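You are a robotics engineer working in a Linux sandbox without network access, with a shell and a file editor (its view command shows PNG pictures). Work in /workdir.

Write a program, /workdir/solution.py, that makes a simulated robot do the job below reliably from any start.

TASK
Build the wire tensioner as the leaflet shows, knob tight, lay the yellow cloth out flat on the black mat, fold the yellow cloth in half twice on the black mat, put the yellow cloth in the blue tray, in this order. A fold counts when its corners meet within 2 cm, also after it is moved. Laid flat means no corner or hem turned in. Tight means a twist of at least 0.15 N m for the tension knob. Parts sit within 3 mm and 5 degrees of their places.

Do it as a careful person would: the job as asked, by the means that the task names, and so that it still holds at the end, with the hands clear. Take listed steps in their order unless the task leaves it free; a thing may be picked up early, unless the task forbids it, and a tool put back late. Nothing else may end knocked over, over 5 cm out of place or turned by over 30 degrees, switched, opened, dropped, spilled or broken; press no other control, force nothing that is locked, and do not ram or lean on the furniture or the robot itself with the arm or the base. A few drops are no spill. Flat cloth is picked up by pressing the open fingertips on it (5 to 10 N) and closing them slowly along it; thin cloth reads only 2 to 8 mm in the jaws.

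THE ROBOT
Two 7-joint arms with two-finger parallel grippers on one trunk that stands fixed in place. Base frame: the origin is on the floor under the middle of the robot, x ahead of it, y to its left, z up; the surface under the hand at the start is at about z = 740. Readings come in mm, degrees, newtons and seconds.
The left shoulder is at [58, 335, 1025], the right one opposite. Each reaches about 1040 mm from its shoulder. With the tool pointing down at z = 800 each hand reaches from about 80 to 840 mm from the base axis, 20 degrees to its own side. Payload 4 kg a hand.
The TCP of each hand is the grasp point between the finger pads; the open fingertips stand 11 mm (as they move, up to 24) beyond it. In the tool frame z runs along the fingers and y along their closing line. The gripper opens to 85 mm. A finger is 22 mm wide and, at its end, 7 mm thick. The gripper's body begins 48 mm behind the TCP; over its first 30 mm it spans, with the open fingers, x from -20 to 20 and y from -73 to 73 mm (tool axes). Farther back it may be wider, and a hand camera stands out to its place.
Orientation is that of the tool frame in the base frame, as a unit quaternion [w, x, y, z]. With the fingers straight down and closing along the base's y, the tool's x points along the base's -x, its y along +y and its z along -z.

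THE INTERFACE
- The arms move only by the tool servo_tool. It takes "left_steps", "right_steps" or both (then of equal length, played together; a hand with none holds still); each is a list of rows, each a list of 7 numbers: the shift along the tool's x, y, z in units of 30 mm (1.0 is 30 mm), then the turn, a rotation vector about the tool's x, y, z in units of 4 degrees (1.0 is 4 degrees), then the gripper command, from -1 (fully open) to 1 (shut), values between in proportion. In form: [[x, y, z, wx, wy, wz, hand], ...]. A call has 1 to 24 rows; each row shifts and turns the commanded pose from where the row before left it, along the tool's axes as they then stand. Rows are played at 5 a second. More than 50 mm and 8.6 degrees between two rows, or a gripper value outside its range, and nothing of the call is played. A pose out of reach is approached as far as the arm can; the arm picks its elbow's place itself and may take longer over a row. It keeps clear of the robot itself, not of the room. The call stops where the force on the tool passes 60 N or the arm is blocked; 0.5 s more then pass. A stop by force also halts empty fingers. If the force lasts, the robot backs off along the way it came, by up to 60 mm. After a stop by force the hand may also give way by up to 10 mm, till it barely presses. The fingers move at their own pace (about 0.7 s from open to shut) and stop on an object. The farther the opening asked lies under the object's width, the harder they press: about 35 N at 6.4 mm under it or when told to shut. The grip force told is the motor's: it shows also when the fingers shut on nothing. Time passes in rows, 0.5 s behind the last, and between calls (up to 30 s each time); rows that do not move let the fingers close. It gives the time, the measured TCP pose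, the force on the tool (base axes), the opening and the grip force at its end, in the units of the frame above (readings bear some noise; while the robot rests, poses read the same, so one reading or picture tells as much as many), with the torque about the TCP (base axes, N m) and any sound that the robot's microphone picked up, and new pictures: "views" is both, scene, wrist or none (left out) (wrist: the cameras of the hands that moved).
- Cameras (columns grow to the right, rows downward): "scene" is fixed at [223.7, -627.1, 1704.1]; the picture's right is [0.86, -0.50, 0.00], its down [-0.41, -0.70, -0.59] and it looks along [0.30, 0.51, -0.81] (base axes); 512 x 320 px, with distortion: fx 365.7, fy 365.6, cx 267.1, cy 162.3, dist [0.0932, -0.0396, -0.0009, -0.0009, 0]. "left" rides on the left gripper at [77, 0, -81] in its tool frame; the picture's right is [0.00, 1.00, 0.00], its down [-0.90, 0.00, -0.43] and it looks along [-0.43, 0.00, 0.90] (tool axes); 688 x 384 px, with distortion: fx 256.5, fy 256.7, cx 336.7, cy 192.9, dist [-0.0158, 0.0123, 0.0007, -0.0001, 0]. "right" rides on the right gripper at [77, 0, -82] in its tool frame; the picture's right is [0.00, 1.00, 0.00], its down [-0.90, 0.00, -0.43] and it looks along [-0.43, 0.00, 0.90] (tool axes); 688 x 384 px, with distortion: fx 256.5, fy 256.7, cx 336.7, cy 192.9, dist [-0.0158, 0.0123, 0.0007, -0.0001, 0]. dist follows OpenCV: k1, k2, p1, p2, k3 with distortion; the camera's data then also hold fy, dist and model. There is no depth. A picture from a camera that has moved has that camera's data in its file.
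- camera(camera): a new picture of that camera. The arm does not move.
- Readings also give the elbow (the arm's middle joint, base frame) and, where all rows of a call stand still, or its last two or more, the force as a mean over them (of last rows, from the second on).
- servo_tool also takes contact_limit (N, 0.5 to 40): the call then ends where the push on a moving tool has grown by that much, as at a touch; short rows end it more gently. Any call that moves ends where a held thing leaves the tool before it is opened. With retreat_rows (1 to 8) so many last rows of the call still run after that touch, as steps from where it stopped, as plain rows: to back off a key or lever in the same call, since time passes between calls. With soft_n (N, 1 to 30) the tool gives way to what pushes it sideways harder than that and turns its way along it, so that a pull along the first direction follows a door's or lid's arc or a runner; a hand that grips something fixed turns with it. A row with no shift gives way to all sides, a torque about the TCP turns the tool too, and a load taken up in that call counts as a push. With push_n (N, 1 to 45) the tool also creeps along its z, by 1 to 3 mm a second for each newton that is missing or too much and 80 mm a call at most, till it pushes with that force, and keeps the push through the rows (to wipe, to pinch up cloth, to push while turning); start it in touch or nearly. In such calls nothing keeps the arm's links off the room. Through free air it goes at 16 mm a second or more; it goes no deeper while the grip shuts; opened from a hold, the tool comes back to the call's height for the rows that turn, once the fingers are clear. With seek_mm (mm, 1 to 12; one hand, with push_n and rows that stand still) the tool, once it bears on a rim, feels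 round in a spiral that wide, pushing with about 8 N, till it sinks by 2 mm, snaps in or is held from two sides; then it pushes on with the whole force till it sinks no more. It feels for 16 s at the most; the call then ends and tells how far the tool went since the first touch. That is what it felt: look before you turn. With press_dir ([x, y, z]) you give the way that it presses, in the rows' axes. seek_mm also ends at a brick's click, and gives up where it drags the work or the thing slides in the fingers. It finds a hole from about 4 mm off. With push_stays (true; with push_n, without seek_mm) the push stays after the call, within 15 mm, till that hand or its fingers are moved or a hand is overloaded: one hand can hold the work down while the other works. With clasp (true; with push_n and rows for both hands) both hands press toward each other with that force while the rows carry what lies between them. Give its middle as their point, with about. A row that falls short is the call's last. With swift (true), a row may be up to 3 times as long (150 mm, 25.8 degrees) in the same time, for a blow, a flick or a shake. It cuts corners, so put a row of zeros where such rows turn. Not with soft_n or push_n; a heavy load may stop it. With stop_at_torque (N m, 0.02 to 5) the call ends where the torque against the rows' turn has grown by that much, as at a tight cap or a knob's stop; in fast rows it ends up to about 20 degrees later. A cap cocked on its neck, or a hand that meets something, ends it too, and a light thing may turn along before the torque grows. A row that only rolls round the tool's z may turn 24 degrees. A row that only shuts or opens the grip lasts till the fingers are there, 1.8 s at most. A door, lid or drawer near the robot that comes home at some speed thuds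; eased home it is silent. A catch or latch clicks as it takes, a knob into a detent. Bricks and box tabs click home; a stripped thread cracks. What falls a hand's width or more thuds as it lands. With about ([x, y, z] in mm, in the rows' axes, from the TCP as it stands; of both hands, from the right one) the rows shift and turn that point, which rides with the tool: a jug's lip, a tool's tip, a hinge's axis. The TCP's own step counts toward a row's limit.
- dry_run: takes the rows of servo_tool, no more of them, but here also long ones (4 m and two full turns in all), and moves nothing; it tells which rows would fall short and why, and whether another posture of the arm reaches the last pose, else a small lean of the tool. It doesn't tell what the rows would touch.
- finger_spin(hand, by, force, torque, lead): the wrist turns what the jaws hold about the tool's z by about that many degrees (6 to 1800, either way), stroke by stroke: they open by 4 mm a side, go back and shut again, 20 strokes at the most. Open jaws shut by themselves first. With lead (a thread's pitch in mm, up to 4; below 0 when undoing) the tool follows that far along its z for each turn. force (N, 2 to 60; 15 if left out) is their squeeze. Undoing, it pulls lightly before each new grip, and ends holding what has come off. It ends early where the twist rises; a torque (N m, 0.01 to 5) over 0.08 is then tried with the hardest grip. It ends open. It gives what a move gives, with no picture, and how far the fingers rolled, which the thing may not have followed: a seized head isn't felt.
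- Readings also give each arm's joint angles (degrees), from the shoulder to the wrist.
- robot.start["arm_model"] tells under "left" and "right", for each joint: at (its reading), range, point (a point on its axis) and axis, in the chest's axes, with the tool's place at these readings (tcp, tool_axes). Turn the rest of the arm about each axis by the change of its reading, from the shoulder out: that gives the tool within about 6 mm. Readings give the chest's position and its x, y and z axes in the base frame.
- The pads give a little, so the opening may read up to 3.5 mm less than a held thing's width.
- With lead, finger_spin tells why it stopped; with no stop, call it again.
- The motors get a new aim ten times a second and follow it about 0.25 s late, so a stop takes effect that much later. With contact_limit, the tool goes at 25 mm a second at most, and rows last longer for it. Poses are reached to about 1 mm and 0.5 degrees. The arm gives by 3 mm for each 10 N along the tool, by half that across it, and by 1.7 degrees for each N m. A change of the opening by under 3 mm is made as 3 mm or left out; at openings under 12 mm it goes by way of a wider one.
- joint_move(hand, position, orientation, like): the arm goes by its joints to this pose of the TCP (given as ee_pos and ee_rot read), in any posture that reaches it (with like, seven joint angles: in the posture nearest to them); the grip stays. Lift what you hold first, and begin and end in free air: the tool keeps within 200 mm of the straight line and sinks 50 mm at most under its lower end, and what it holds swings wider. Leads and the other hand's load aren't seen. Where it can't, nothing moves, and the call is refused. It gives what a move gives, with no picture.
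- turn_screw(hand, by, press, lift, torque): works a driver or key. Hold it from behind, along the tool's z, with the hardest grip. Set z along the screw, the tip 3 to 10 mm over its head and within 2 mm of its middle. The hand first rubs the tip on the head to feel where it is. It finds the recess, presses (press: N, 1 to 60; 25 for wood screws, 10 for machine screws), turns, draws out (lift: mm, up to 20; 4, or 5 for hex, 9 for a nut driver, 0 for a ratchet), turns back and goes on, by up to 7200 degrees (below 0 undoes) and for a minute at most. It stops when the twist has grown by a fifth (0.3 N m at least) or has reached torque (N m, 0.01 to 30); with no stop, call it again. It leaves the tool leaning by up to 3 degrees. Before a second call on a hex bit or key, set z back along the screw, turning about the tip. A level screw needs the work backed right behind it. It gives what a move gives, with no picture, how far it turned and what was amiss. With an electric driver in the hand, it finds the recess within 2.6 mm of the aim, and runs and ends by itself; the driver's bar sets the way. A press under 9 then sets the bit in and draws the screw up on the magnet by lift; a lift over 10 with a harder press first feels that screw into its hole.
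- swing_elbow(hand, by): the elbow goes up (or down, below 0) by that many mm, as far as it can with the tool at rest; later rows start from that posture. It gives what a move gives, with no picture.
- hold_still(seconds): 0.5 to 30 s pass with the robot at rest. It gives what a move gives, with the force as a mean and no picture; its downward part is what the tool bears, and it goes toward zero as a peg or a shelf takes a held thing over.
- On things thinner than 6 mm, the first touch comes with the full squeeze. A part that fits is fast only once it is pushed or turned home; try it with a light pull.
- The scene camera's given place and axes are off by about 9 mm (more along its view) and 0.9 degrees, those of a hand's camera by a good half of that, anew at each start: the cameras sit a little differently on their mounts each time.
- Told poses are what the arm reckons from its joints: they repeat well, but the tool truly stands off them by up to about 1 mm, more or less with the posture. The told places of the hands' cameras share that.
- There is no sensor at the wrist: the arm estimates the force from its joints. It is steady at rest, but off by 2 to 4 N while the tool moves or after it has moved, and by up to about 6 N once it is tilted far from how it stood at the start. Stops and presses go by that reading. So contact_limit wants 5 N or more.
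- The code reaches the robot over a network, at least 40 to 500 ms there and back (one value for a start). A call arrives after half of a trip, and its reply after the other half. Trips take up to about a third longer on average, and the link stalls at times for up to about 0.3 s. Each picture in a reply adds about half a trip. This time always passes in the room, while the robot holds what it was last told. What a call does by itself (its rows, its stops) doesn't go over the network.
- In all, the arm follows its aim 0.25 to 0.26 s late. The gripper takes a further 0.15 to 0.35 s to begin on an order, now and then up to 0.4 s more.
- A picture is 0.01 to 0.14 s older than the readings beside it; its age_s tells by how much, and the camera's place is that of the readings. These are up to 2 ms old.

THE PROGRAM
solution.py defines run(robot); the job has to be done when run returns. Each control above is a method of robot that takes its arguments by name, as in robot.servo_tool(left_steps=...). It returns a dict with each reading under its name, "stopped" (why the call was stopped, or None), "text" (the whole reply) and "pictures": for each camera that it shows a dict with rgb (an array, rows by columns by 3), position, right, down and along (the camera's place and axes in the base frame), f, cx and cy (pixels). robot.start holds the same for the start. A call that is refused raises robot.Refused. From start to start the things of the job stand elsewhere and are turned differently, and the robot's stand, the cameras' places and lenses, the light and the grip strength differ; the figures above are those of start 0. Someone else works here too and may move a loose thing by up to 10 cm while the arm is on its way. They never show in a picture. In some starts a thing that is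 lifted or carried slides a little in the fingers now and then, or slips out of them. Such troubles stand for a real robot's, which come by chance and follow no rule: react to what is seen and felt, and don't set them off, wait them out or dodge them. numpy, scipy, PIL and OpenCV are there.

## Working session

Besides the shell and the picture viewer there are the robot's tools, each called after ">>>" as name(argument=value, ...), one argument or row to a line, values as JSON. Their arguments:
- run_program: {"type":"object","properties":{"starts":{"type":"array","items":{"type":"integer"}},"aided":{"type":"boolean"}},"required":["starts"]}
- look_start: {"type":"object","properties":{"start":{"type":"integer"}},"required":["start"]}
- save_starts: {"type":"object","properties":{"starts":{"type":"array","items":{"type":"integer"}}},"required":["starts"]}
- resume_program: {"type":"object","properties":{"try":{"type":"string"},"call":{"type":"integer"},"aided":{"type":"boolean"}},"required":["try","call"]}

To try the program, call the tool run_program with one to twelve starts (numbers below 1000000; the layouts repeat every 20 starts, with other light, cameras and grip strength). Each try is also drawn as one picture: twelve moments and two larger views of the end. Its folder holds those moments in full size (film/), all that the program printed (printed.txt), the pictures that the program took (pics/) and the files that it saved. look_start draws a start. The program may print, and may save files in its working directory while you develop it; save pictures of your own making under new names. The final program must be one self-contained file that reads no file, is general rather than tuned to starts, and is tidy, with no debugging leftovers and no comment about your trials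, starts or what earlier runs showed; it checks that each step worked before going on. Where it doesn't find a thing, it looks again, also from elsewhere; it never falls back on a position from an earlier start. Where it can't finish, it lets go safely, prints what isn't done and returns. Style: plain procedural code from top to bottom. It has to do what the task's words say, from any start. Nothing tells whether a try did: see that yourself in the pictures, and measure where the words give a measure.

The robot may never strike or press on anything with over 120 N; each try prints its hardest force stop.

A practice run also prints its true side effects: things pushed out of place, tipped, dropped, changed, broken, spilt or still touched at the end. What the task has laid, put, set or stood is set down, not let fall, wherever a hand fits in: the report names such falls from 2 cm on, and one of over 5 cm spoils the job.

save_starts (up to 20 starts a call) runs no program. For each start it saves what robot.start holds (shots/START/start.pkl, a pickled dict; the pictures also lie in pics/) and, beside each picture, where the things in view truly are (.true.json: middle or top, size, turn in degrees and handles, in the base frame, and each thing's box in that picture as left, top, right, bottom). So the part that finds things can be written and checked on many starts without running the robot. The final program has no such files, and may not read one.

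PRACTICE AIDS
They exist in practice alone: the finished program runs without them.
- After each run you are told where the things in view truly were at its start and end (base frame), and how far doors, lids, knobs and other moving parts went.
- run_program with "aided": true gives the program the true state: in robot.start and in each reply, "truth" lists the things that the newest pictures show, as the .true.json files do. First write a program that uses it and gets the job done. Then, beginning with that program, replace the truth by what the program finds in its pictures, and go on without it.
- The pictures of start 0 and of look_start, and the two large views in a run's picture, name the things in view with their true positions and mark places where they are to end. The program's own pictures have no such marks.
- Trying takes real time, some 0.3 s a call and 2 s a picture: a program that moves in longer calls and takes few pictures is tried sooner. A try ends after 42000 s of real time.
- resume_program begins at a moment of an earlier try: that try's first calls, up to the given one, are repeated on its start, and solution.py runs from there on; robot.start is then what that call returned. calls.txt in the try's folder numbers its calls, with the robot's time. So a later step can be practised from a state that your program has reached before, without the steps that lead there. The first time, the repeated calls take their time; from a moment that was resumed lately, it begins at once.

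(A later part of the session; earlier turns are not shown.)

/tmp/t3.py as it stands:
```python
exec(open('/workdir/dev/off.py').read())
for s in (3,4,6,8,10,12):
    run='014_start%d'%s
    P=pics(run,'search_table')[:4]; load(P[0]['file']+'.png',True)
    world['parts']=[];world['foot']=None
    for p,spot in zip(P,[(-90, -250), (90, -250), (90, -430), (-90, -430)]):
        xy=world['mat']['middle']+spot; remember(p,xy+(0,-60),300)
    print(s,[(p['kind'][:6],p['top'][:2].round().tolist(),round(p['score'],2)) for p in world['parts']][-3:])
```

View /workdir/tmp/m.png

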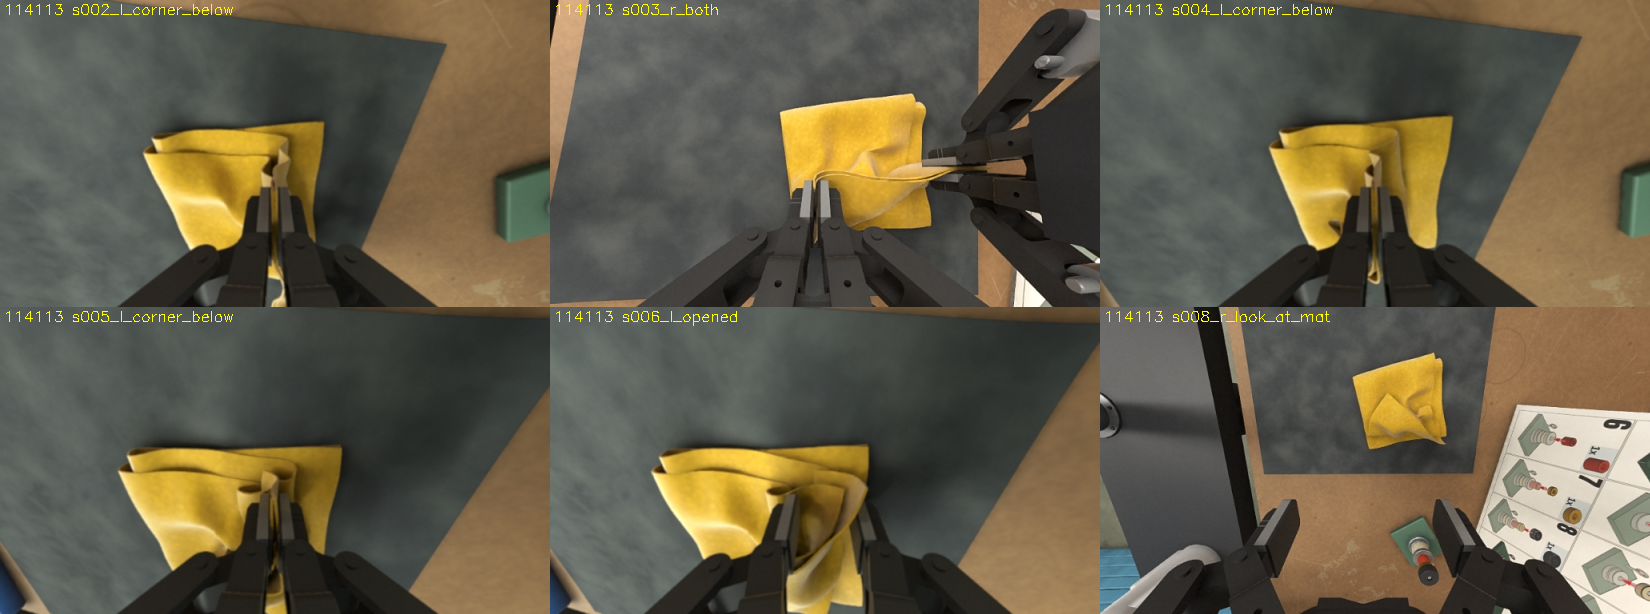

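```bash
cd /workdir/dev && cat p5_cloth.py && cat p6_handling.py
```

```text
# ---------------------------------------------------------------- seeing the cloth

LONG_SIDE, SHORT_SIDE = 340.0, 300.0


def yellow_in(picture, centre, half, z):
    """Where a top view shows the cloth's colour, where it is valid, and the place of each of its pixels."""
    rgb, valid, origin = top_view(picture, centre, half, z)
    places = origin + np.moveaxis(np.indices(valid.shape), 0, -1)
    red, green, blue = np.moveaxis(blur(rgb, 0.7) + 4, -1, 0)
    wood = world["wood"] + 4
    yellower = green - blue * wood[1] / wood[2]
    yellow = (yellower > 0.08 * green) & (ndimage.maximum_filter(yellower, 5) > 0.2 * green) & (green - blue > 15)
    warm = (red - blue > 0.25 * red) & (red - blue > 15) & (within_rectangle(places, world["mat"]) > 5)
    past_blur = red - blue > 0.35 * ndimage.maximum_filter(red - blue, 5)
    return (yellow | warm) & past_blur & (red > green) & valid, valid, places


def cloth_in(pictures, centre, half, height=1.0):
    """The outline of the cloth, each spot taken from the nearest camera that sees it; None if there is hardly any."""
    yellow, nearest = False, np.inf
    for picture in pictures:
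        seen, valid, places = yellow_in(picture, centre, half, world["mat_z"] + height)
        away = np.where(valid, np.linalg.norm(places - picture["position"][:2], axis=-1), np.inf)
        yellow, nearest = np.where(away < nearest, seen, yellow), np.minimum(away, nearest)
    patch = largest(closed(opened(yellow, 1), 3))
    return outline_of(patch, places[0, 0]) if patch.sum() > 2500 else None


def area_of(outline):
    return cv2.contourArea(np.float32(outline))


def share_of(outline):
    """How much of the open cloth's area the outline takes in."""
    return area_of(outline) / LONG_SIDE / SHORT_SIDE


def outline_of(patch, origin):
    """Points a millimetre apart round a patch, anticlockwise."""
    points = max(cv2.findContours(np.uint8(patch), cv2.RETR_EXTERNAL, cv2.CHAIN_APPROX_NONE)[0], key=len)[:, 0, ::-1]
    points = ndimage.gaussian_filter1d(points + origin, 1.5, axis=0, mode="wrap")
    if cv2.contourArea(np.float32(points), oriented=True) < 0:
        points = points[::-1]
    points = np.vstack([points, points[:1]])
    run = np.append(0, np.cumsum(np.linalg.norm(np.diff(points, axis=0), axis=1)))
    return np.column_stack([np.interp(np.arange(0, run[-1], 1.0), run, points[:, k]) for k in (0, 1)])


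def tips_of(outline):
    """The outline's pointed places, each with how much it looks like a corner of the cloth lying flat (0 to 1)."""
    ahead, behind = np.roll(outline, -22, 0) - outline, np.roll(outline, 22, 0) - outline
    angles = np.degrees(np.angle((behind @ [1, 1j]) / (ahead @ [1, 1j]))) % 360
    tips = []
    for index in np.flatnonzero((angles < 130) & (angles == ndimage.minimum_filter1d(angles, 45, mode="wrap"))):
        sides, middles, crooked = [], [], 0.0
        for way in (1, -1):
            points = outline.take(index + way * np.arange(5, 45), 0, mode="wrap")
            _, spread, axes = np.linalg.svd(points - points.mean(0), full_matrices=False)
            sides.append(axes[0] * np.sign(axes[0] @ (points[-1] - points[0])))
            middles.append(points.mean(0))
            crooked += spread[1] / np.sqrt(len(points))
        angle = (bearing(sides[1]) - bearing(sides[0])) % 360
        run = np.linalg.lstsq(np.column_stack([sides[0], -sides[1]]), middles[1] - middles[0], rcond=None)[0]
        blunt = np.linalg.norm(outline - middles[0] - run[0] * sides[0], axis=1).min()
        doubt = (max(angle - 95, 0) / 15) ** 2 + (max(80 - angle, 0) / 50) ** 2 + (max(blunt - 2, 0) / 8) ** 2 + (crooked / 3) ** 2
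        tips.append({"at": outline[index], "index": index, "angle": angle, "blunt": blunt, "score": 1 / (1 + doubt),
                     "inward": unit(unit(ahead[index]) + unit(behind[index]))})
    return tips


def stretch_of(outline, first, last):
    """The outline from one tip on to another."""
    return outline.take(first["index"] + np.arange((last["index"] - first["index"]) % len(outline) + 1), 0, mode="wrap")


def inward_of(stretch):
    """The direction from a stretch of outline into the cloth."""
    return heading(bearing(stretch[-1] - stretch[0]) + 90)


def corners_of(outline):
    """The four outermost points of an outline that is taken for a rectangle: near right, far right, far left, near left."""
    angle = wrap(cv2.minAreaRect(np.float32(outline))[2], 90)
    return np.array([outline[np.argmax(outline @ heading(angle - 135 + 90 * k))] for k in range(4)])


def sides_of(outline):
    """The distances between those corners: right, far, left and near side."""
    corners = corners_of(outline)
    return np.linalg.norm(np.roll(corners, -1, 0) - corners, axis=1)


def full_sides(outline):
    """The cloth's own depth and width as it lies."""
    sides = sides_of(outline)
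    return np.array((LONG_SIDE, SHORT_SIDE) if sides[0] + sides[2] > sides[1] + sides[3] else (SHORT_SIDE, LONG_SIDE))


def corners_show(outline, blunt):
    """Whether all four corners are square and no blunter than this."""
    tips = [tip for tip in tips_of(outline) if 65 < tip["angle"] < 112 and tip["blunt"] < blunt]
    return all(any(distance(tip["at"], corner) < 8 for tip in tips) for corner in corners_of(outline))


def outward_at(corners, k):
    return -unit(unit(corners[k - 1] - corners[k]) + unit(corners[k - 3] - corners[k]))


def corner_end(outline, near, outward):
    """The middle of the outline's end in this direction near a place, and how much of a square corner is missing there."""
    away = np.linalg.norm(outline - near, axis=1)
    points, side = outline[away < away.min() + 60], heading(bearing(outward) + 90)
    reach = (points @ outward).max()
    across = points[points @ outward > reach - 7] @ side
    return reach * outward + (across.min() + across.max()) / 2 * side, np.ptp(across) / 2 - 7


def deepest_dent(outline):
    """How far the outline draws in from the lines between its corners."""
    frame = np.float32(corners_of(outline))
    return max(cv2.pointPolygonTest(frame, (float(x), float(y)), True) for x, y in outline[::3])


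def lies_flat(outline):
    """Whether the outline is that of the whole cloth, with every corner and every hem out."""
    lacking = np.tile(full_sides(outline), 2) - sides_of(outline)
    log("flat?", lacking, corners_show(outline, 6), round(deepest_dent(outline), 1), round(area_of(outline) / LONG_SIDE / SHORT_SIDE, 3), [round(t["blunt"], 1) for t in tips_of(outline)])
    return corners_show(outline, 7) and lacking.max() < 12 and deepest_dent(outline) < 13 and share_of(outline) > 0.955


def on_mat(outline):
    return within_rectangle(outline, world["mat"]).min() > -2


def look_at_mat():
    """Look down on the mat with both hands. Returns the cloth's outline, or None."""
    poses = {}
    for hand in HANDS:
        arm[hand]["grip"] = -1.0
        xy = (min(world["mat"]["middle"][0], 560), world["mat"]["middle"][1] + 10 + 100 * SIDE[hand])
        poses[hand] = viewing_pose(xy, world["table"] + 380, 90 * SIDE[hand], 10)
    if not cross_over(poses, over_stud(), step=48, within=15) or any(map(contorted, HANDS)):
        for hand in HANDS:
            park(hand)
        cross_over(poses, over_stud(), step=48, within=15)
    return cloth_in([shoot(hand) for hand in HANDS], world["mat"]["middle"], 330)


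# ---------------------------------------------------------------- handling the cloth

PINCH_GAP, PINCH_INSET, PINCH_FORCE = 48.0, 12, 9.0
ROUNDS = 200
BOXES = {"tray": ((220, 240), 25), "tub": ((150, 170), 40)}


def pinch_from(place, direction, share=1.0, gap=PINCH_GAP):
    """A pinch with one fingertip at this place and the other a gap away; share is how much of the way the first one sweeps."""
    return {"at": place + gap / 2 * unit(direction), "line": bearing(direction), "gap": gap, "share": share}


def pinch_along_hem(stretch, inward):
    """A pinch that gathers the corner at the start of a stretch of outline along its hem."""
    along = unit(stretch[PINCH_INSET + 48] - stretch[PINCH_INSET])
    return pinch_from(stretch[PINCH_INSET] + 9 * unit(inward - along * (inward @ along)), along)


def pinch_across_tip(outline, index, gap=PINCH_GAP):
    """A pinch that takes a point of the outline from both sides."""
    before, after = outline.take([index - 35, index + 35], 0, mode="wrap")
    across = unit(after - before)
    inward = heading(bearing(across) + 90)
    middle = (before + after) / 2
    middle = middle + max(20 - (middle - outline[index]) @ inward, 0) * inward
    return pinch_from(middle - gap / 2 * across, across, 0.5, gap)


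def pinches_at(outline, index):
    """The ways to pinch a tip of the outline: along the hem that follows it or the one before it, and across it if it is narrow."""
    hems = [outline.take(index + sense * np.arange(70), 0, mode="wrap") for sense in (1, -1)]
    if distance(hems[0][60], hems[1][60]) < 62:
        return [pinch_across_tip(outline, index)] * 2
    return [pinch_along_hem(hem, heading(bearing(hem[60] - hem[0]) + turn)) for hem, turn in zip(hems, (90, -90))]


def room_at(xy, yaw, gap):
    """The least distance from a hand that works on the mat here to the things that stand round it."""
    low, tall = foot_obstacles()
    return room_for_hand(xy, yaw, gap, low + [(world["rims"], 8)], tall + [(world["leaflet"], -35)])


def fit_hand(hand, pinch, turn, goal):
    """The pinch with a yaw at which this hand can make it and then bring it, turned by so much, to the goal; or None."""
    options = []
    for yaw in np.arange(-540, 540, 180) + (pinch["line"] + 90) % 180:
        strain = max(abs(yaw - middle_yaw(hand, pinch["at"])), abs(yaw + turn - middle_yaw(hand, goal)))
        room = room_at(pinch["at"], yaw, pinch["gap"])
        if strain < 163 and room > 4 and reaches(hand, tip_pose(hand, pinch["at"], 0, yaw, level=pinch["gap"] > 0)):
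            room = min(room, *(room_at(goal + (x, 0), yaw + turn, pinch["gap"]) for x in (-40, 0, 40)))
            options.append((strain + 4 * max(25 - room, 0), yaw))
    return dict(pinch, yaw=min(options)[1]) if options else None


def sweep_jaws(pinches, opening, force):
    """Shut or open the jaws slowly with the fingertips pressed on the cloth, each finger going its share of the way."""
    steps = {}
    for hand, pinch in pinches.items():
        shares = np.concatenate([np.zeros(3), np.linspace(0, 1, 12), [1]])
        gaps = (pinch["gap"] + 6) * shares if opening else pinch["gap"] * (1 - shares)
        drift = (pinch["share"] - 0.5) * np.sign(heading(pinch["line"]) @ heading(pinch["yaw"] + 90))
        steps[hand + "_steps"] = [[0.0, float(drift * (before - gap) / 30), 0.0, 0.0, 0.0, 0.0, grip_for(gap)]
                                  for before, gap in zip(gaps, gaps[1:])]
        arm[hand]["grip"] = grip_for(gaps[-1])
    if note(bot.servo_tool(**steps, push_n=force))["stopped"]:
        set_jaws({hand: pinch["gap"] * opening for hand, pinch in pinches.items()}, 5)


def fingertips(hand):
    """The place over which the hand's shut fingertips stand."""
    return (arm[hand]["pose"][:3] + tip_reach(0) * axes_of(arm[hand]["pose"])[:, 2])[:2]


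def gripping(hands):
    return all(0.6 < arm[hand]["gap"] < 30 for hand in hands)


def hover(pinches, height):
    for hand, pinch in pinches.items():
        arm[hand]["grip"] = grip_for(pinch["gap"])
    poses = {hand: tip_pose(hand, pinch["at"], height, pinch["yaw"], level=True) for hand, pinch in pinches.items()}
    return cross_over(poses, over_stud(), step=48)


def pinch_up(pinches, above=28):
    """Press the open fingertips on the cloth and shut them along it. Returns whether every hand has hold of it."""
    if not hover(pinches, above):
        log("hover missed", [(arm[h]["pose"], pinches[h]) for h in pinches])
        return False
    follow({hand: [tip_pose(hand, pinch["at"], 1, pinch["yaw"], level=True)] for hand, pinch in pinches.items()}, 5, contact_limit=8)
    sweep_jaws(pinches, False, PINCH_FORCE)
    log("pinched", [(h, arm[h]["gap"], arm[h]["pose"].round()) for h in pinches])
    return gripping(pinches)


def finger_pose(xy, height, gap, yaw, lean, toward):
    """The pose with the inner edge of the fingertip that lies toward this side this high over a place."""
    pose = pose_at(xy, world["mat_z"] + height, yaw, lean)
    axes = axes_of(pose)
    pose[:3] -= tip_reach(gap) * axes[:, 2] + gap / 2 * axes[:, 1] * np.sign(axes[:2, 1] @ toward)
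    return pose


def work_jaws(hand, pose_for, gaps, **options):
    """Take the jaws from the first of these openings through the others, the hand moving as the poses that go with them do."""
    arm[hand]["grip"] = grip_for(gaps[-1])
    rows = [row_between(pose_for(before), pose_for(gap), grip_for(gap)) for before, gap in zip(gaps, gaps[1:])]
    if note(bot.servo_tool(**{hand + "_steps": rows}, **options))["stopped"]:
        set_jaws({hand: gaps[-1]})


def take_folded_edge(hand, spot, inward, yaw, first, layers):
    """Set one fingertip on a spot of the cloth and sweep the folded edge up against it with the other. Returns whether it is held.

    The hand leans just so much that the one finger bears the load while the other skims the mat."""
    def pose_for(gap, height=0.0):
        return finger_pose(spot, height, gap, yaw, lean_toward(inward, min(np.degrees(0.9 * layers / (gap + 7)), 10)), inward)

    arm[hand]["grip"] = grip_for(first)
    if not travel(hand, pose_for(first, 40), over_stud(), step=48):
        return False
    lower(hand, pose_for(first, 2), 5, 8)
    work_jaws(hand, pose_for, [first] * 3 + list(np.linspace(first, 0, 15)) + [0], push_n=8)
    log("edge", arm[hand]["gap"]); shoot(hand, "edge")
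    return gripping([hand])


def carry(stations, step, holders=None):
    """Take the held cloth through these stations, each a pose for every hand.

    Returns whether the hands, or the holders among them, have come to the last one and still hold it."""
    hands = list(stations[0])
    for attempt in range(5):
        stopped = follow({hand: [poses[hand] for poses in stations] for hand in hands}, step) or ""
        for hand in hands:
            if "left the tool" in stopped and hand + " hand" in stopped:
                set_jaws({hand: 33})
        misses = [max(miss(hand, poses[hand]) for hand in hands) for poses in stations]
        if misses[-1] < 10 or not gripping(holders or hands):
            break
        log("short", [(stations[-1][h].round(), arm[h]["pose"].round(), arm[h]["joints"].round()) for h in hands], DBG["reply"]["text"].split("time_s")[0][:200])
        stations = stations[min(np.argmin(misses) + attempt % 2, len(stations) - 1):]
    return gripping(holders or hands) and misses[-1] < 25


def let_go():
    """Set down on the mat whatever the hands still hold, and open them."""
    holders = [hand for hand in HANDS if gripping([hand])]
    if len(holders) == 1 and arm[holders[0]]["pose"][2] > world["mat_z"] + 50:
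        hand = holders[0]
< truncated lines 303-444 >
...s, half this far to either side of a middle; unturned, the left one lies toward +y."""
    return {hand: tip_pose(hand, middle + half * heading(turn + 90 * SIDE[hand]), height, yaws[hand] + turn, level, lean) for hand in HANDS}


def held_pair():
    """The middle between both hands' fingertips, half their distance, how far the pair is turned, and their yaws if it were not."""
    left, right = map(fingertips, HANDS)
    turn = wrap(bearing(left - right) - 90)
    return (left + right) / 2, distance(left, right) / 2, turn, {hand: arm[hand]["pose"][3] - turn for hand in HANDS}


def lift_pair(goal, goal_turn, height, taut):
    """Raise the cloth between both hands and bring it, hanging free, over the goal. Returns whether they still hold it.

    If it slips from one hand before it has left the mat, the other lays it back."""
    middle, half, turn, yaws = held_pair()
    via = (middle + world["mat"]["middle"]) / 2 if distance(middle, goal) > 150 else middle
    count, lying = int(abs(goal_turn - turn) // 25) + 1, pair_poses(middle, half, turn, 6, yaws)
    half += taut
    stations = [pair_poses((middle + via) / 2, half, turn, 0.45 * height, yaws), pair_poses(via, half, turn, height, yaws)]
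    for share in np.arange(1, count + 1) / count:
        stations.append(pair_poses(via + share * (goal - via), half, turn + share * (goal_turn - turn), height, yaws))
    if carry(stations, 35):
        return True
    if arm["left"]["pose"][2] < world["mat_z"] + 0.85 * height:
        follow({hand: [lying[hand]] for hand in HANDS}, 25)
    return False


def draw_taut(height, longest):
    """Draw the hands apart, at most this far, till the cloth pulls. Returns half the distance at which it is just taut."""
    middle, half, turn, yaws = held_pair()
    if 2 * half < longest:
        follow({hand: [pose] for hand, pose in pair_poses(middle, longest / 2, turn, height, yaws).items()}, 4, contact_limit=5)
    log("taut", round(half), round(held_pair()[1]), round(longest / 2), [(arm[h]["force"][1], arm[h]["gap"]) for h in HANDS])
    return max(held_pair()[1] - 8, half)


def spread(job):
    """Lift the cloth by two pinches, touch it down on a shallow slope and trail it out over the mat.

    Returns whether it was held by the ends of a diagonal."""
    pinches, depth, ridges, forward = job["pinches"], job["depth"], job["ridges"], np.array([job["way"], 0.0])
    limit = 175 if job["way"] > 0 else world["mat"]["middle"][0] + 222
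    start = job["middle"] - min(job["way"] * (job["middle"][0] - limit), depth / 2 + 110) * forward
    hanging = depth - PINCH_GAP - 7 if ridges else min(depth + 31, LONG_SIDE - 9)
    taut = np.clip((LONG_SIDE + SHORT_SIDE - depth - 14 - distance(*(pinch["at"] for pinch in pinches.values()))) / 2, 0, 20)
    if not (pinch_up(pinches) and lift_pair(start, 0, hanging + 16, taut if ridges else 0)):
        let_go()
        return False
    _, half, _, yaws = held_pair()
    if ridges:
        yaws = {hand: yaw + wrap(90 - yaw, 180) for hand, yaw in yaws.items()}
    else:
        beyond = sum(PINCH_INSET + PINCH_GAP if pinch["share"] == 1 else 22 for pinch in pinches.values())
        half = draw_taut(hanging + 16, np.hypot(LONG_SIDE, SHORT_SIDE) - beyond - 30)
        depth = 240 if 2 * half + beyond > 385 else LONG_SIDE if 2 * half + beyond < 318 else SHORT_SIDE
        hanging = depth - 9
        log("span", round(2 * half + beyond), job["depth"], depth)
    end = job["middle"] + (hanging - depth / 2) * forward
    while half > 80 and min(room_at(end - back * forward + (0, SIDE[hand] * half), yaws[hand], PINCH_GAP)
                            for hand in HANDS for back in (0, 50)) < 6:
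        half -= 10

    def poses(stations):
        return [pair_poses(end - back * forward, half, 0, height, yaws, height < 50, lean_toward(forward, lean))
                for back, height, lean in stations]

    run = distance(start, end)
    trailing = poses([(run, hanging + 16, 0), (0.9 * hanging + 0.1 * run, hanging - 14, 0), (55, 45, 0), (0, 28, 0)])
    landing = poses([(0, 24, 25), (4, 7, 25), (7, 5, 12), (7, 4, 0)] if ridges else [(-4, 3, 0)])
    if not (carry(trailing, 25) and carry(landing, 8)):
        let_go()
        return False
    sweep_jaws(pinches, True, 3)
    world["last held"] = [end + (depth - hanging) * forward + (0, SIDE[hand] * half) for hand in HANDS]
    return depth < SHORT_SIDE


def press_and_draw(spots, shifts, force=6):
    """Press each hand's shut fingers on a spot of the cloth and draw it along the mat."""
    poses, moves = {}, {hand: np.pad(shifts[hand], (0, 4)) for hand in HANDS}
    for hand in HANDS:
        press = fit_hand(hand, {"at": spots[hand], "line": bearing(shifts[hand]), "gap": 0}, 0, spots[hand] + shifts[hand])
        if press is None:
            log("no draw", hand, spots[hand])
            return
        ends = [tip_pose(hand, spots[hand] + share * shifts[hand], 1, press["yaw"]) - share * moves[hand] for share in (0, 1)]
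        poses[hand], arm[hand]["grip"] = max(ends, key=lambda pose: np.hypot(*pose[4:])), 1.0
    if cross_over({hand: pose + (0, 0, 27, 0, 0, 0) for hand, pose in poses.items()}, over_stud(), step=48):
        follow({hand: [pose] for hand, pose in poses.items()}, 5, contact_limit=8)
        follow({hand: [arm[hand]["pose"]] * 3 + [arm[hand]["pose"] + moves[hand]] for hand in HANDS}, 4, push_n=force)
        log("drawn", [arm[h]["force"] for h in HANDS], [arm[h]["joints"][[3, 5]] for h in HANDS])
    else: log("hover missed in draw", poses)


def pull_hem(outline, far):
    """Press the shut fingers on both corners of the far or the near hem and draw the slack out of the cloth."""
    corners = corners_of(outline)
    ends = corners[[2, 1]] if far else corners[[3, 0]]
    across = unit(ends[0] - ends[1])
    outward = heading(bearing(across) + (-90 if far else 90))
    lacking = np.maximum(np.tile(full_sides(outline), 2) - sides_of(outline) - 4, 0)
    room = world["mat"]["sides"][0] / 2 - ((ends - world["mat"]["middle"]) @ outward).max()
    overhang = max(8 - within_rectangle(corners[[3, 0]] if far else corners[[2, 1]], world["mat"]).min(), 0)
    pull = np.clip(lacking[::2].max() + 25 + overhang, 8, max(room - 10, 8)) * outward
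    widen = min(lacking[1 if far else 3] / 2 + 2, 15) * across
    spots = {hand: end - 11 * outward - 14 * SIDE[hand] * across for hand, end in zip(HANDS, ends)}
    press_and_draw(spots, {hand: pull + SIDE[hand] * widen for hand in HANDS})


def from_last_hold(tip):
    return min((distance(tip["at"], place) for place in world["last held"]), default=LONG_SIDE)


def hem_spread(outline, tips, stalls):
    """The spread by the stretch of outline that looks most like a whole hem, or None.

    The more rounds have brought no gain, the more it shuns the corners that were held last."""
    jobs = []
    wide_open = share_of(outline) > 0.7
    for first in tips:
        for last in tips:
            stretch = stretch_of(outline, first, last)
            chord = distance(first["at"], last["at"])
            if not (170 < chord < LONG_SIDE + 15 and len(stretch) < min(1.6 * chord, LONG_SIDE + 40)):
                continue
            inward = inward_of(stretch)
            length = min((LONG_SIDE, SHORT_SIDE), key=lambda side: abs(side - len(stretch) + 3))
            bulge = -((stretch - stretch[0]) @ inward).min()
            score = 1 / (1 + ((length - len(stretch)) / 50) ** 2 + (bulge / 25) ** 2)
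            ridges = wide_open and chord > length - 45 and all(65 < tip["angle"] < 115 and tip["blunt"] < 10 for tip in (first, last))
            for tip in (first, last):
                score *= np.sqrt(tip["score"]) * (0.65 ** (1 + stalls) if from_last_hold(tip) < 75 else 1.0)
            pinches = [pinches_at(outline, first["index"])[bool(ridges)], pinches_at(outline, last["index"])[not ridges]]
            job = plan_spread(pinches, inward, LONG_SIDE + SHORT_SIDE - length, ridges)
            if job:
                jobs.append(dict(job, score=score * (1 - abs(job["turn"]) / 1000)))
    return max(jobs, key=lambda job: job["score"], default=None)


def diagonal_spread(outline):
    """The spread by the two ends of the cloth if it lies stretched out from corner to corner, or None."""
    apart = np.linalg.norm(outline[::3, None] - outline[None, ::3], axis=-1)
    ends = 3 * np.array(np.unravel_index(apart.argmax(), apart.shape))
    if apart.max() < 365:
        return None
    across = heading(bearing(outline[ends[0]] - outline[ends[1]]) + 90)
    pairs = list(zip(pinches_at(outline, ends[0]), pinches_at(outline, ends[1])))
    jobs = (plan_spread(pair, sense * np.sign(across[0]) * across, 240) for sense in (-1, 1) for pair in pairs)
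    return next(filter(None, jobs), None)


def drape_by_tip(outline, tips, skip):
    """Drape the cloth from a tip that is corner-like and far from its last hold, passing over so many of the best.

    Returns whether a hand could get at one."""
    tips = sorted(tips, key=lambda tip: -tip["score"] * from_last_hold(tip) ** 6)
    for tip, hand in product(tips[skip:] + tips, HANDS):
        end, way = drape_line(hand)
        turn = wrap(bearing(-way) - bearing(tip["inward"]))
        for pinch in filter(None, (fit_hand(hand, pinch, turn, end) for pinch in pinches_at(outline, tip["index"]))):
            park(HANDS[hand == "left"])
            if pinch_up({hand: pinch}):
                drape(hand, pinch["yaw"] + turn, 440)
            else:
                let_go()
            return True
    return False


def shows_ear(outline):
    corners = corners_of(outline)
    return any(6.5 < corner_end(outline, corners[k], outward_at(corners, k))[1] < 30 for k in range(4))


def ears_of(outline, least):
    """Look at each corner from just outside it. Returns those that are turned in: hand, place, outward direction, depth."""
    corners, ears = corners_of(outline), []
    for pair in ((2, 1), (3, 0)):
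        for hand in HANDS:
            arm[hand]["grip"] = -1.0
        cross_over({hand: viewing_pose(corners[k] + 40 * outward_at(corners, k), world["table"] + 260, 90 * SIDE[hand], 20)
                    for hand, k in zip(HANDS, pair)}, over_stud(), step=48, within=15)
        for hand, k in zip(HANDS, pair):
            seen, outward = cloth_in([shoot(hand)], corners[k], 110), outward_at(corners, k)
            end, missing = corner_end(outline if seen is None else seen, corners[k], outward)
            tear("corner", k, end, outward, missing)
            if least < missing < 30:
                ears.append((hand, end - max(12 - missing, 0) * outward, outward, max(missing, 12)))
    return ears


def nip_ear(hand, spot, yaw, height, rise):
    """Shut the jaws just clear of the cloth, on a tip that stands up from it, and rise toward the end. Returns their opening."""
    arm[hand]["grip"], low = grip_for(56), tip_pose(hand, spot, height, yaw, level=True)
    go(hand, tip_pose(hand, spot, 40, yaw, level=True))
    go(hand, low, step=8, within=0.8)
    snap(hand, "down")
    work_jaws(hand, lambda gap: low + (0, 0, rise * max(1 - gap / 18, 0), 0, 0, 0), [*np.linspace(56, 0, 13), 0, 0])
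    log("nip", arm[hand]["gap"]); snap(hand, "nipped")
    return arm[hand]["gap"]


def bend_back(hand, hinge, outward, depth, underneath):
    """Straighten a corner's tip that stays turned in, by bending it as far the other way.

    A tip that lies underneath is first brought to the top by turning the whole corner over."""
    pinch = fit_hand(hand, {"at": hinge, "line": bearing(outward), "gap": 56}, 0, hinge - 165 * outward)
    park(HANDS[hand == "left"])
    if pinch is None or not hover({hand: pinch}, 40):
        log("no room for ear")
        return
    yaw = pinch["yaw"]
    name_ear(hinge, outward)

    def along(*stations):
        carry([{hand: tip_pose(hand, hinge - back * outward, height, yaw, height < 10, lean_toward(outward, lean))}
               for back, height, lean in stations], 10)

    def let_fall(toward):
        work_jaws(hand, lambda gap: finger_pose(hinge, 0, gap, yaw, arm[hand]["pose"][4:], -toward), [0, 15, 30, 45, 45])
        go(hand, at_height(hand, arm[hand]["pose"][2] + 35), step=10)
        snap(hand, "risen")

    if not underneath and 0.6 < nip_ear(hand, hinge, yaw, 3.5, 0) < 2.1:
        along((10, 25, 0), (45, 42, 0), (85, 20, 0), (92, 6, 0))
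        along((80, 28, 0), (45, 42, -10), (16, 28, -25))
    if underneath and take_folded_edge(hand, hinge - (depth + 10) * outward, -outward, yaw, depth + 24, 1):
        along((depth + 25, 30, 0), (depth + 70, 42, 0), (depth + 128, 8, 0))
        let_fall(-outward)
        if nip_ear(hand, hinge - (2 * depth + 137) * outward, yaw, 5.5, 3.5) > 0.6:
            along((135, 38, 0), (70, 50, 0), (8, 20, 0), (0, 4, 0))
    let_fall(outward)


def lay_flat():
    """Work the cloth open on the mat till it lies flat. Returns its outline.

    Draped from a corner it shows the opposite one; spread by both it is a triangle; spread by a hem it opens."""
    best_share, stalls, drapes, bends, triangle, pulls = 0.0, 0, 0, 0, False, []
    while world["rounds"] < ROUNDS:
        world["rounds"] += 1
        outline = look_at_mat()
        tlog("VIEW")
        if outline is None or np.mean(within_rectangle(outline, world["mat"]) > -25) < 0.5:
            fetch_cloth()
            continue
        share = share_of(outline)
        if share > 0.8: log("true", *flatness())
        ears = ears_of(outline, 9.5 if pulls else 6.5) if share > 0.87 and (lies_flat(outline) or shows_ear(outline)) else []
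        if ears and bends < 6 and not (bends % 2 and pulls and share < 0.985):
            for ear in ears:
                bend_back(*ear, bends % 2)
            bends, pulls = bends + 1, pulls or [False, True]
            continue
        if not ears and lies_flat(outline) and on_mat(outline):
            return outline
        if share > 0.8 and pulls and (ears or corners_show(outline, 9)):
            log("pull", pulls)
            pull_hem(outline, pulls.pop())
            continue
        stalls = 0 if share > best_share + 0.02 else stalls + 1
        best_share = max(best_share, share)
        tips = tips_of(outline)
        hem = hem_spread(outline, tips, stalls)
        diagonal = None if triangle or share > 0.6 else diagonal_spread(outline)
        least = 0.03 if triangle or share > 0.6 else 0.6 if diagonal else 0.4
        job = hem if hem and hem["score"] > least else diagonal
        log("choice", round(share, 2), stalls, hem and round(hem["score"], 2), bool(diagonal), job and (job is hem, round(job["turn"]), job["way"], job["depth"], job["ridges"]))
        if job and stalls < (6 if share > 0.8 else 3):
            triangle, bends, pulls = spread(job), 0, [job["way"] < 0, job["way"] > 0]
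            continue
        if not drape_by_tip(outline, tips, drapes % 4 // 3):
            fetch_cloth()
        best_share, stalls, drapes, triangle, pulls = 0.0, 0, drapes + 1, False, []
    raise Trouble("the cloth does not lie flat")
```

```bash
cd /workdir/dev && sed -n '/^def let_go/,/^def pair_poses/p' p6_handling.py
```

```text
def let_go():
    """Set down on the mat whatever the hands still hold, and open them."""
    holders = [hand for hand in HANDS if gripping([hand])]
    if len(holders) == 1 and arm[holders[0]]["pose"][2] > world["mat_z"] + 50:
        hand = holders[0]
        other = HANDS[hand == "left"]
        park(other)
        drape(hand, arm[hand]["pose"][3], arm[hand]["pose"][2] - world["mat_z"])
    elif holders:
        follow({hand: [tip_pose(hand, arm[hand]["pose"], 8, arm[hand]["pose"][3])] for hand in holders}, 20, contact_limit=8)
    set_jaws({hand: 60 for hand in HANDS})


# ---------------------------------------------------------------- laying the cloth out flat

def drape_line(hand):
    """Where this hand ends when it drapes the cloth across the mat, and the direction in which it goes."""
    middle = world["mat"]["middle"]
    return np.array([min(middle[0] + 150, 700), middle[1] + 10 + 130 * SIDE[hand]]), heading(38 * SIDE[hand])


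def drape(hand, yaw, length):
    """Let the cloth hang from one hand and trail it out over the mat, so that its lowest corner ends up showing."""
    end, way = drape_line(hand)
    run = min(length + 110, 500)
    here = arm[hand]["pose"]
    lifted = [tip_pose(hand, here, 150, here[3]), tip_pose(hand, (here[:2] + end - run * way) / 2, length, (here[3] + yaw) / 2)]
    lifted = [pose for pose in lifted if pose[2] > here[2]]
    stations = [(run, length), (run - 45, length - 25), (45, 45), (0, 6)]
    carry([{hand: pose} for pose in lifted + [tip_pose(hand, end - back * way, height, yaw) for back, height in stations]], 35)
    world["last held"] = [end]
    set_jaws({hand: 50})


def heap_in(picture, centre, half):
    """The outline of the heap of cloth in this picture, or None."""
    outline = cloth_in([picture], centre, half, 20)
    return outline if outline is not None and area_of(outline) > 6000 else None


def box_in(picture, name, centre, half):
    """The rim of the blue tray or of the white tub in this picture, or None."""
    sides, height = BOXES[name]
    rgb, valid, origin = top_view(picture, centre, half, world["table"] + height, 2.0)
    red, _, blue = np.moveaxis(np.log(blur(rgb, 0.8) + 4), -1, 0)
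    wooden = valid & (red - blue > 0.2)
    if not wooden.any():
        return None
    red, blue = red - np.median(red[wooden]), blue - np.median(blue[wooden])
    pale, bluish = valid & (blue > 0.47) & (red > -0.12), valid & (blue - red > 0.78)
    labels, count = ndimage.label(closed(opened(bluish, 1), 5) if name == "tray" else closed(pale, 2))
    for label in range(1, count + 1):
        box = rectangle_of(labels == label, origin, 2.0)
        if np.abs(np.sort(box["sides"]) - sides).max() < 25:
            return box
    return None


def note_rim(box):
    """Add a box's rim to the things that the fingers keep off."""
    if box is not None:
        corners = cv2.boxPoints((tuple(box["middle"]), tuple(box["sides"]), box["yaw"]))
        world["rims"] = np.vstack([world["rims"], *np.linspace(corners, np.roll(corners, 1, 0), 60)])


def find_heap():
    """Look over the table for the cloth. Returns the hand on its side, and its outline."""
    for hand, y in (("left", 340), ("left", 120), ("left", 540), ("right", -150), ("right", -400)):
        xy = np.array([min(world["mat"]["middle"][0], 540), world["mat"]["middle"][1] + y])
        arm[hand]["grip"] = -1.0
        park(HANDS[hand == "left"])
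        travel(hand, viewing_pose(xy, world["table"] + 440, 90 * SIDE[hand], 10), over_stud(), step=48, within=15)
        picture = shoot(hand)
        heap = heap_in(picture, xy + (80, 0), 400)
        note_rim(box_in(picture, "tray", xy, 400))
        if heap is not None:
            note_rim(box_in(picture, "tub", heap.mean(0), 220))
            return hand, heap
    raise Trouble("the yellow cloth was not found")


def corner_pinch(hand, heap, inset):
    """Look from straight above at the heap's near corner on the mat's side. Returns a pinch there, clear of all rims, or None."""
    outward = heading(-135 * SIDE[hand])
    corner = heap[np.argmax(heap @ outward)]
    for _ in range(4):
        yaw = wrist_yaws(hand, corner, bearing(heap.mean(0) - corner) + 90 * SIDE[hand], 360.0) or [180 * SIDE[hand]]
        travel(hand, viewing_pose(corner, world["table"] + 270, yaw[0], 15), over_stud(), step=48, within=15)
        heap = heap_in(shoot(hand), corner, 300)
        if heap is None:
            return None
        before, corner = corner, heap[np.argmax(heap @ outward - 0.2 * np.linalg.norm(heap - corner, axis=1))]
        if distance(corner, before) < 20:
            inward = unit(heap.mean(0) - corner)
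            pinch = max((pinch_from(corner + on * inward, inward) for on in range(inset, inset + 140, 4)),
                        key=lambda p: min(room_for_hand(p["at"], p["line"] + 90, p["gap"] + 16, [(world["rims"], 0)], []), 4))
            log("inset", inset, round(distance(pinch["at"], corner) - 24))
            return dict(pinch, yaw=yaw[0] + wrap(pinch["line"] + 90 - yaw[0], 180))
    return None


def fetch_cloth():
    """Pinch the heap by a corner and tow it out over the mat, so that the hems beside that corner come to lie straight."""
    for attempt in range(8):
        hand, heap = find_heap()
        pinch = corner_pinch(hand, heap, 20 + 7 * attempt)
        if pinch is None:
            continue
        if pinch_up({hand: pinch}, 60):
            start = pinch["at"]
            end = np.array([min(world["mat"]["middle"][0] + 20, 560), world["mat"]["middle"][1] - 150 * SIDE[hand]])
            turn = wrap(bearing(start - end) - pinch["line"])
            stations = ((0, 60, 0), (0.12, 130, 0), (0.55, 130, 0), (0.9, 65, 10), (1.06, 50, 30), (1, 8, 30))
            if carry([{hand: tip_pose(hand, start + share * (end - start), height, pinch["yaw"] + min(2 * share, 1) * turn,
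                                      lean=lean_toward(end - start, lean))} for share, height, lean in stations], 25):
                set_jaws({hand: 50})
                world["last held"] = [end]
                return
        let_go()
    raise Trouble("the yellow cloth could not be picked up")


def cloth_middle(depth, width, way):
    """Where the middle of a cloth this deep and wide should lie: on the mat, with room ahead of the hem that is held."""
    mat = world["mat"]
    play = np.maximum((mat["sides"] - (depth, width)) / 2 - 16, 0)
    wanted = (min(mat["middle"][0] + way * (150 - depth / 2), 560), max(mat["middle"][1] + 15, 30))
    return np.clip(wanted, mat["middle"] - play, mat["middle"] + play)


def plan_spread(pinches, inward, depth, ridges=False):
    """Share two pinches out between the hands, so that the cloth, which lies inward of them, can be laid along x; or None.

    With ridges, the pinches gather the cloth along the direction in which it is laid."""
    for first, second in sorted((pinches, pinches[::-1]), key=lambda pair: -pair[0]["at"][1]):
        turn = wrap(90 - bearing(first["at"] - second["at"]))
        way = -np.sign(heading(bearing(inward) + turn)[0])
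        middle = cloth_middle(depth, LONG_SIDE + SHORT_SIDE - depth, way) if depth >= SHORT_SIDE else cloth_middle(360, 400, 0)
        fitted = {hand: fit_hand(hand, pinch, turn, middle + (way * (depth / 2 - 30), 150 * SIDE[hand]))
                  for hand, pinch in zip(HANDS, (first, second))}
        if abs(turn) < 115 and all(fitted.values()):
            return {"pinches": fitted, "turn": turn, "way": way, "middle": middle, "depth": depth, "ridges": ridges}
    return None


def pair_poses(middle, half, turn, height, yaws, level=False, lean=(0.0, 0.0)):
```

```bash
cd /workdir/dev && cat t3.py; cat ed.py; cat off.py | head -80; cat mk.sh go.sh; cat c48.py
```

```text
exec(open('/workdir/dev/off.py').read())
import re
def log(*a): pass
tot=0; bad=0
for d in sorted(glob.glob('/workdir/runs/110_start*')):
    F=sorted(glob.glob(d+'/s*_l_look_at_mat.png'))
    for f in F:
        n=int(os.path.basename(f)[1:4]); g=f'{d}/s{n+1:03d}_r_look_at_mat.png'
        p=load(f,True); t=p['truth'].get('yellow cloth')
        if not t or t[0]['lies_open']>0.62 or t[0]['lies_open']<0.3: continue
        o=cloth_in([p,load(g,True)],world['mat']['middle'],330)
        if o is None: continue
        apart=np.linalg.norm(o[::3,None]-o[None,::3],axis=-1); ends=3*np.array(np.unravel_index(apart.argmax(),apart.shape))
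        c=np.array(t[0]['own_corners'])[:,:2]
        near=[(int(np.linalg.norm(c-o[e],axis=1).argmin()),int(np.linalg.norm(c-o[e],axis=1).min())) for e in ends]
        if apart.max()<330 or is_strip(o): continue
        job=diagonal_spread(o)
        print(d[-3:],n,round(apart.max()),near,'diag' if abs(near[0][0]-near[1][0])==2 else '----',bool(job),o[ends].round().astype(int).tolist(),world['mat']['middle'].round(), '<<<' if apart.max()>365 and not job else '')
def sub(f,a,b):
    s=open(f).read(); assert s.count(a)==1,(f,a,s.count(a)); open(f,'w').write(s.replace(a,b))
def between(f,a,b,new):
    s=open(f).read(); i=s.index(a); j=s.index(b,i) if b else len(s); open(f,'w').write(s[:i]+new+s[j:])
# offline helpers: exec(open('/workdir/dev/off.py').read())
import glob, pickle, os, sys, time
sys.path.insert(0,'/workdir/dev')
for _f in sorted(glob.glob('/workdir/dev/p[0-9]*.py')): exec(compile(open(_f).read(),_f,'exec'))
from mont import mont
np.set_printoptions(precision=2, suppress=True, linewidth=200)
def log(*a): print(*a)
def load(f, state=False):
    f=f[:-4]; d=pickle.load(open(f+'.pkl','rb')); p=d['pic']; p['rgb']=np.ascontiguousarray(cv2.imread(f+'.png')[...,::-1]); p['truth']=d['truth']; p['file']=f
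    if state: arm.update(d['arm']); world.update(d['world'])
    return p
def pics(run, pat, state=False): return [load(f,state) for f in sorted(glob.glob(f'/workdir/runs/{run}/s[0-9]*{pat}*.png'))]
def bgr(a): return np.ascontiguousarray(np.clip(a,0,255).astype(np.uint8)[...,::-1])
import json
def start_pic(i,h='right'):
    s=pickle.load(open(f'/workdir/shots/{i}/start.pkl','rb')); p=dict(s['pictures'][h]); p.update(hand=h,gap=85.,file=f'shots/{i}')
    T={}
    for x in json.load(open(f'/workdir/shots/{i}/pics/000_{h}.true.json'))['things']: T.setdefault(x['name'],[]).append(x)
    p['truth']=T; return p
def calib(r):
    for h in HANDS: arm[h]['mount']=np.zeros(6)
    world['mat']=find_mat(pics(r,'wide'))
    for h in HANDS: arm[h]['mount']=fit_mount(pics(r,h[0]+'_cal')+pics(r,h[0]+'_wide'))[0]
def fused(P, z=742.5, half=290, scale=1.0):
    c=world['mat']['middle']; out=0; tot=0
    for p in P:
        rgb,v,o=top_view(p,c,half,z,scale); g=o+scale*np.moveaxis(np.indices(v.shape),0,-1)
        w=v*np.exp(-np.linalg.norm(g-p['position'][:2],axis=-1)/3).astype(np.float64); out=out+rgb*w[...,None]; tot=tot+w
    im=bgr(out/(tot[...,None]+1e-300))
    T=[p['truth']['yellow cloth'][0] for p in P if 'yellow cloth' in p['truth']]
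    if T:
        for i,k in enumerate(T[-1]['own_corners']):
            q=((np.array(k[:2])-o)/scale)[::-1].round().astype(int); cv2.circle(im,tuple(map(int,q)),4,(255,0,255),1); cv2.putText(im,str(i),(int(q[0])+5,int(q[1])),0,0.45,(255,255,0),1)
        cv2.putText(im,P[0]['file'].split('runs/')[1][:16]+' %.2f'%T[-1]['lies_open'],(3,14),0,0.5,(0,255,255),1)
    return im,o
#!/bin/bash
cd /workdir/dev; cat p[0-9]*.py dbg.py "$@" > ../solution.py; python3 -m py_compile ../solution.py; date
#!/bin/bash
# go.sh cN.py 'python line'
cd /workdir/dev; echo "$2" > v.py; ./mk.sh cl.py state.py $1 v.py
CAP = 2300
_look, _lies = look_at_mat, lies_in_tray
def look_at_mat():
    if DBG["time"] > CAP: raise Trouble("time cap")
    return _look()
def lies_in_tray():
    good = _lies(); log("GOOD" if good else "BAD")
    return good and DBG["time"] > CAP - 450
```

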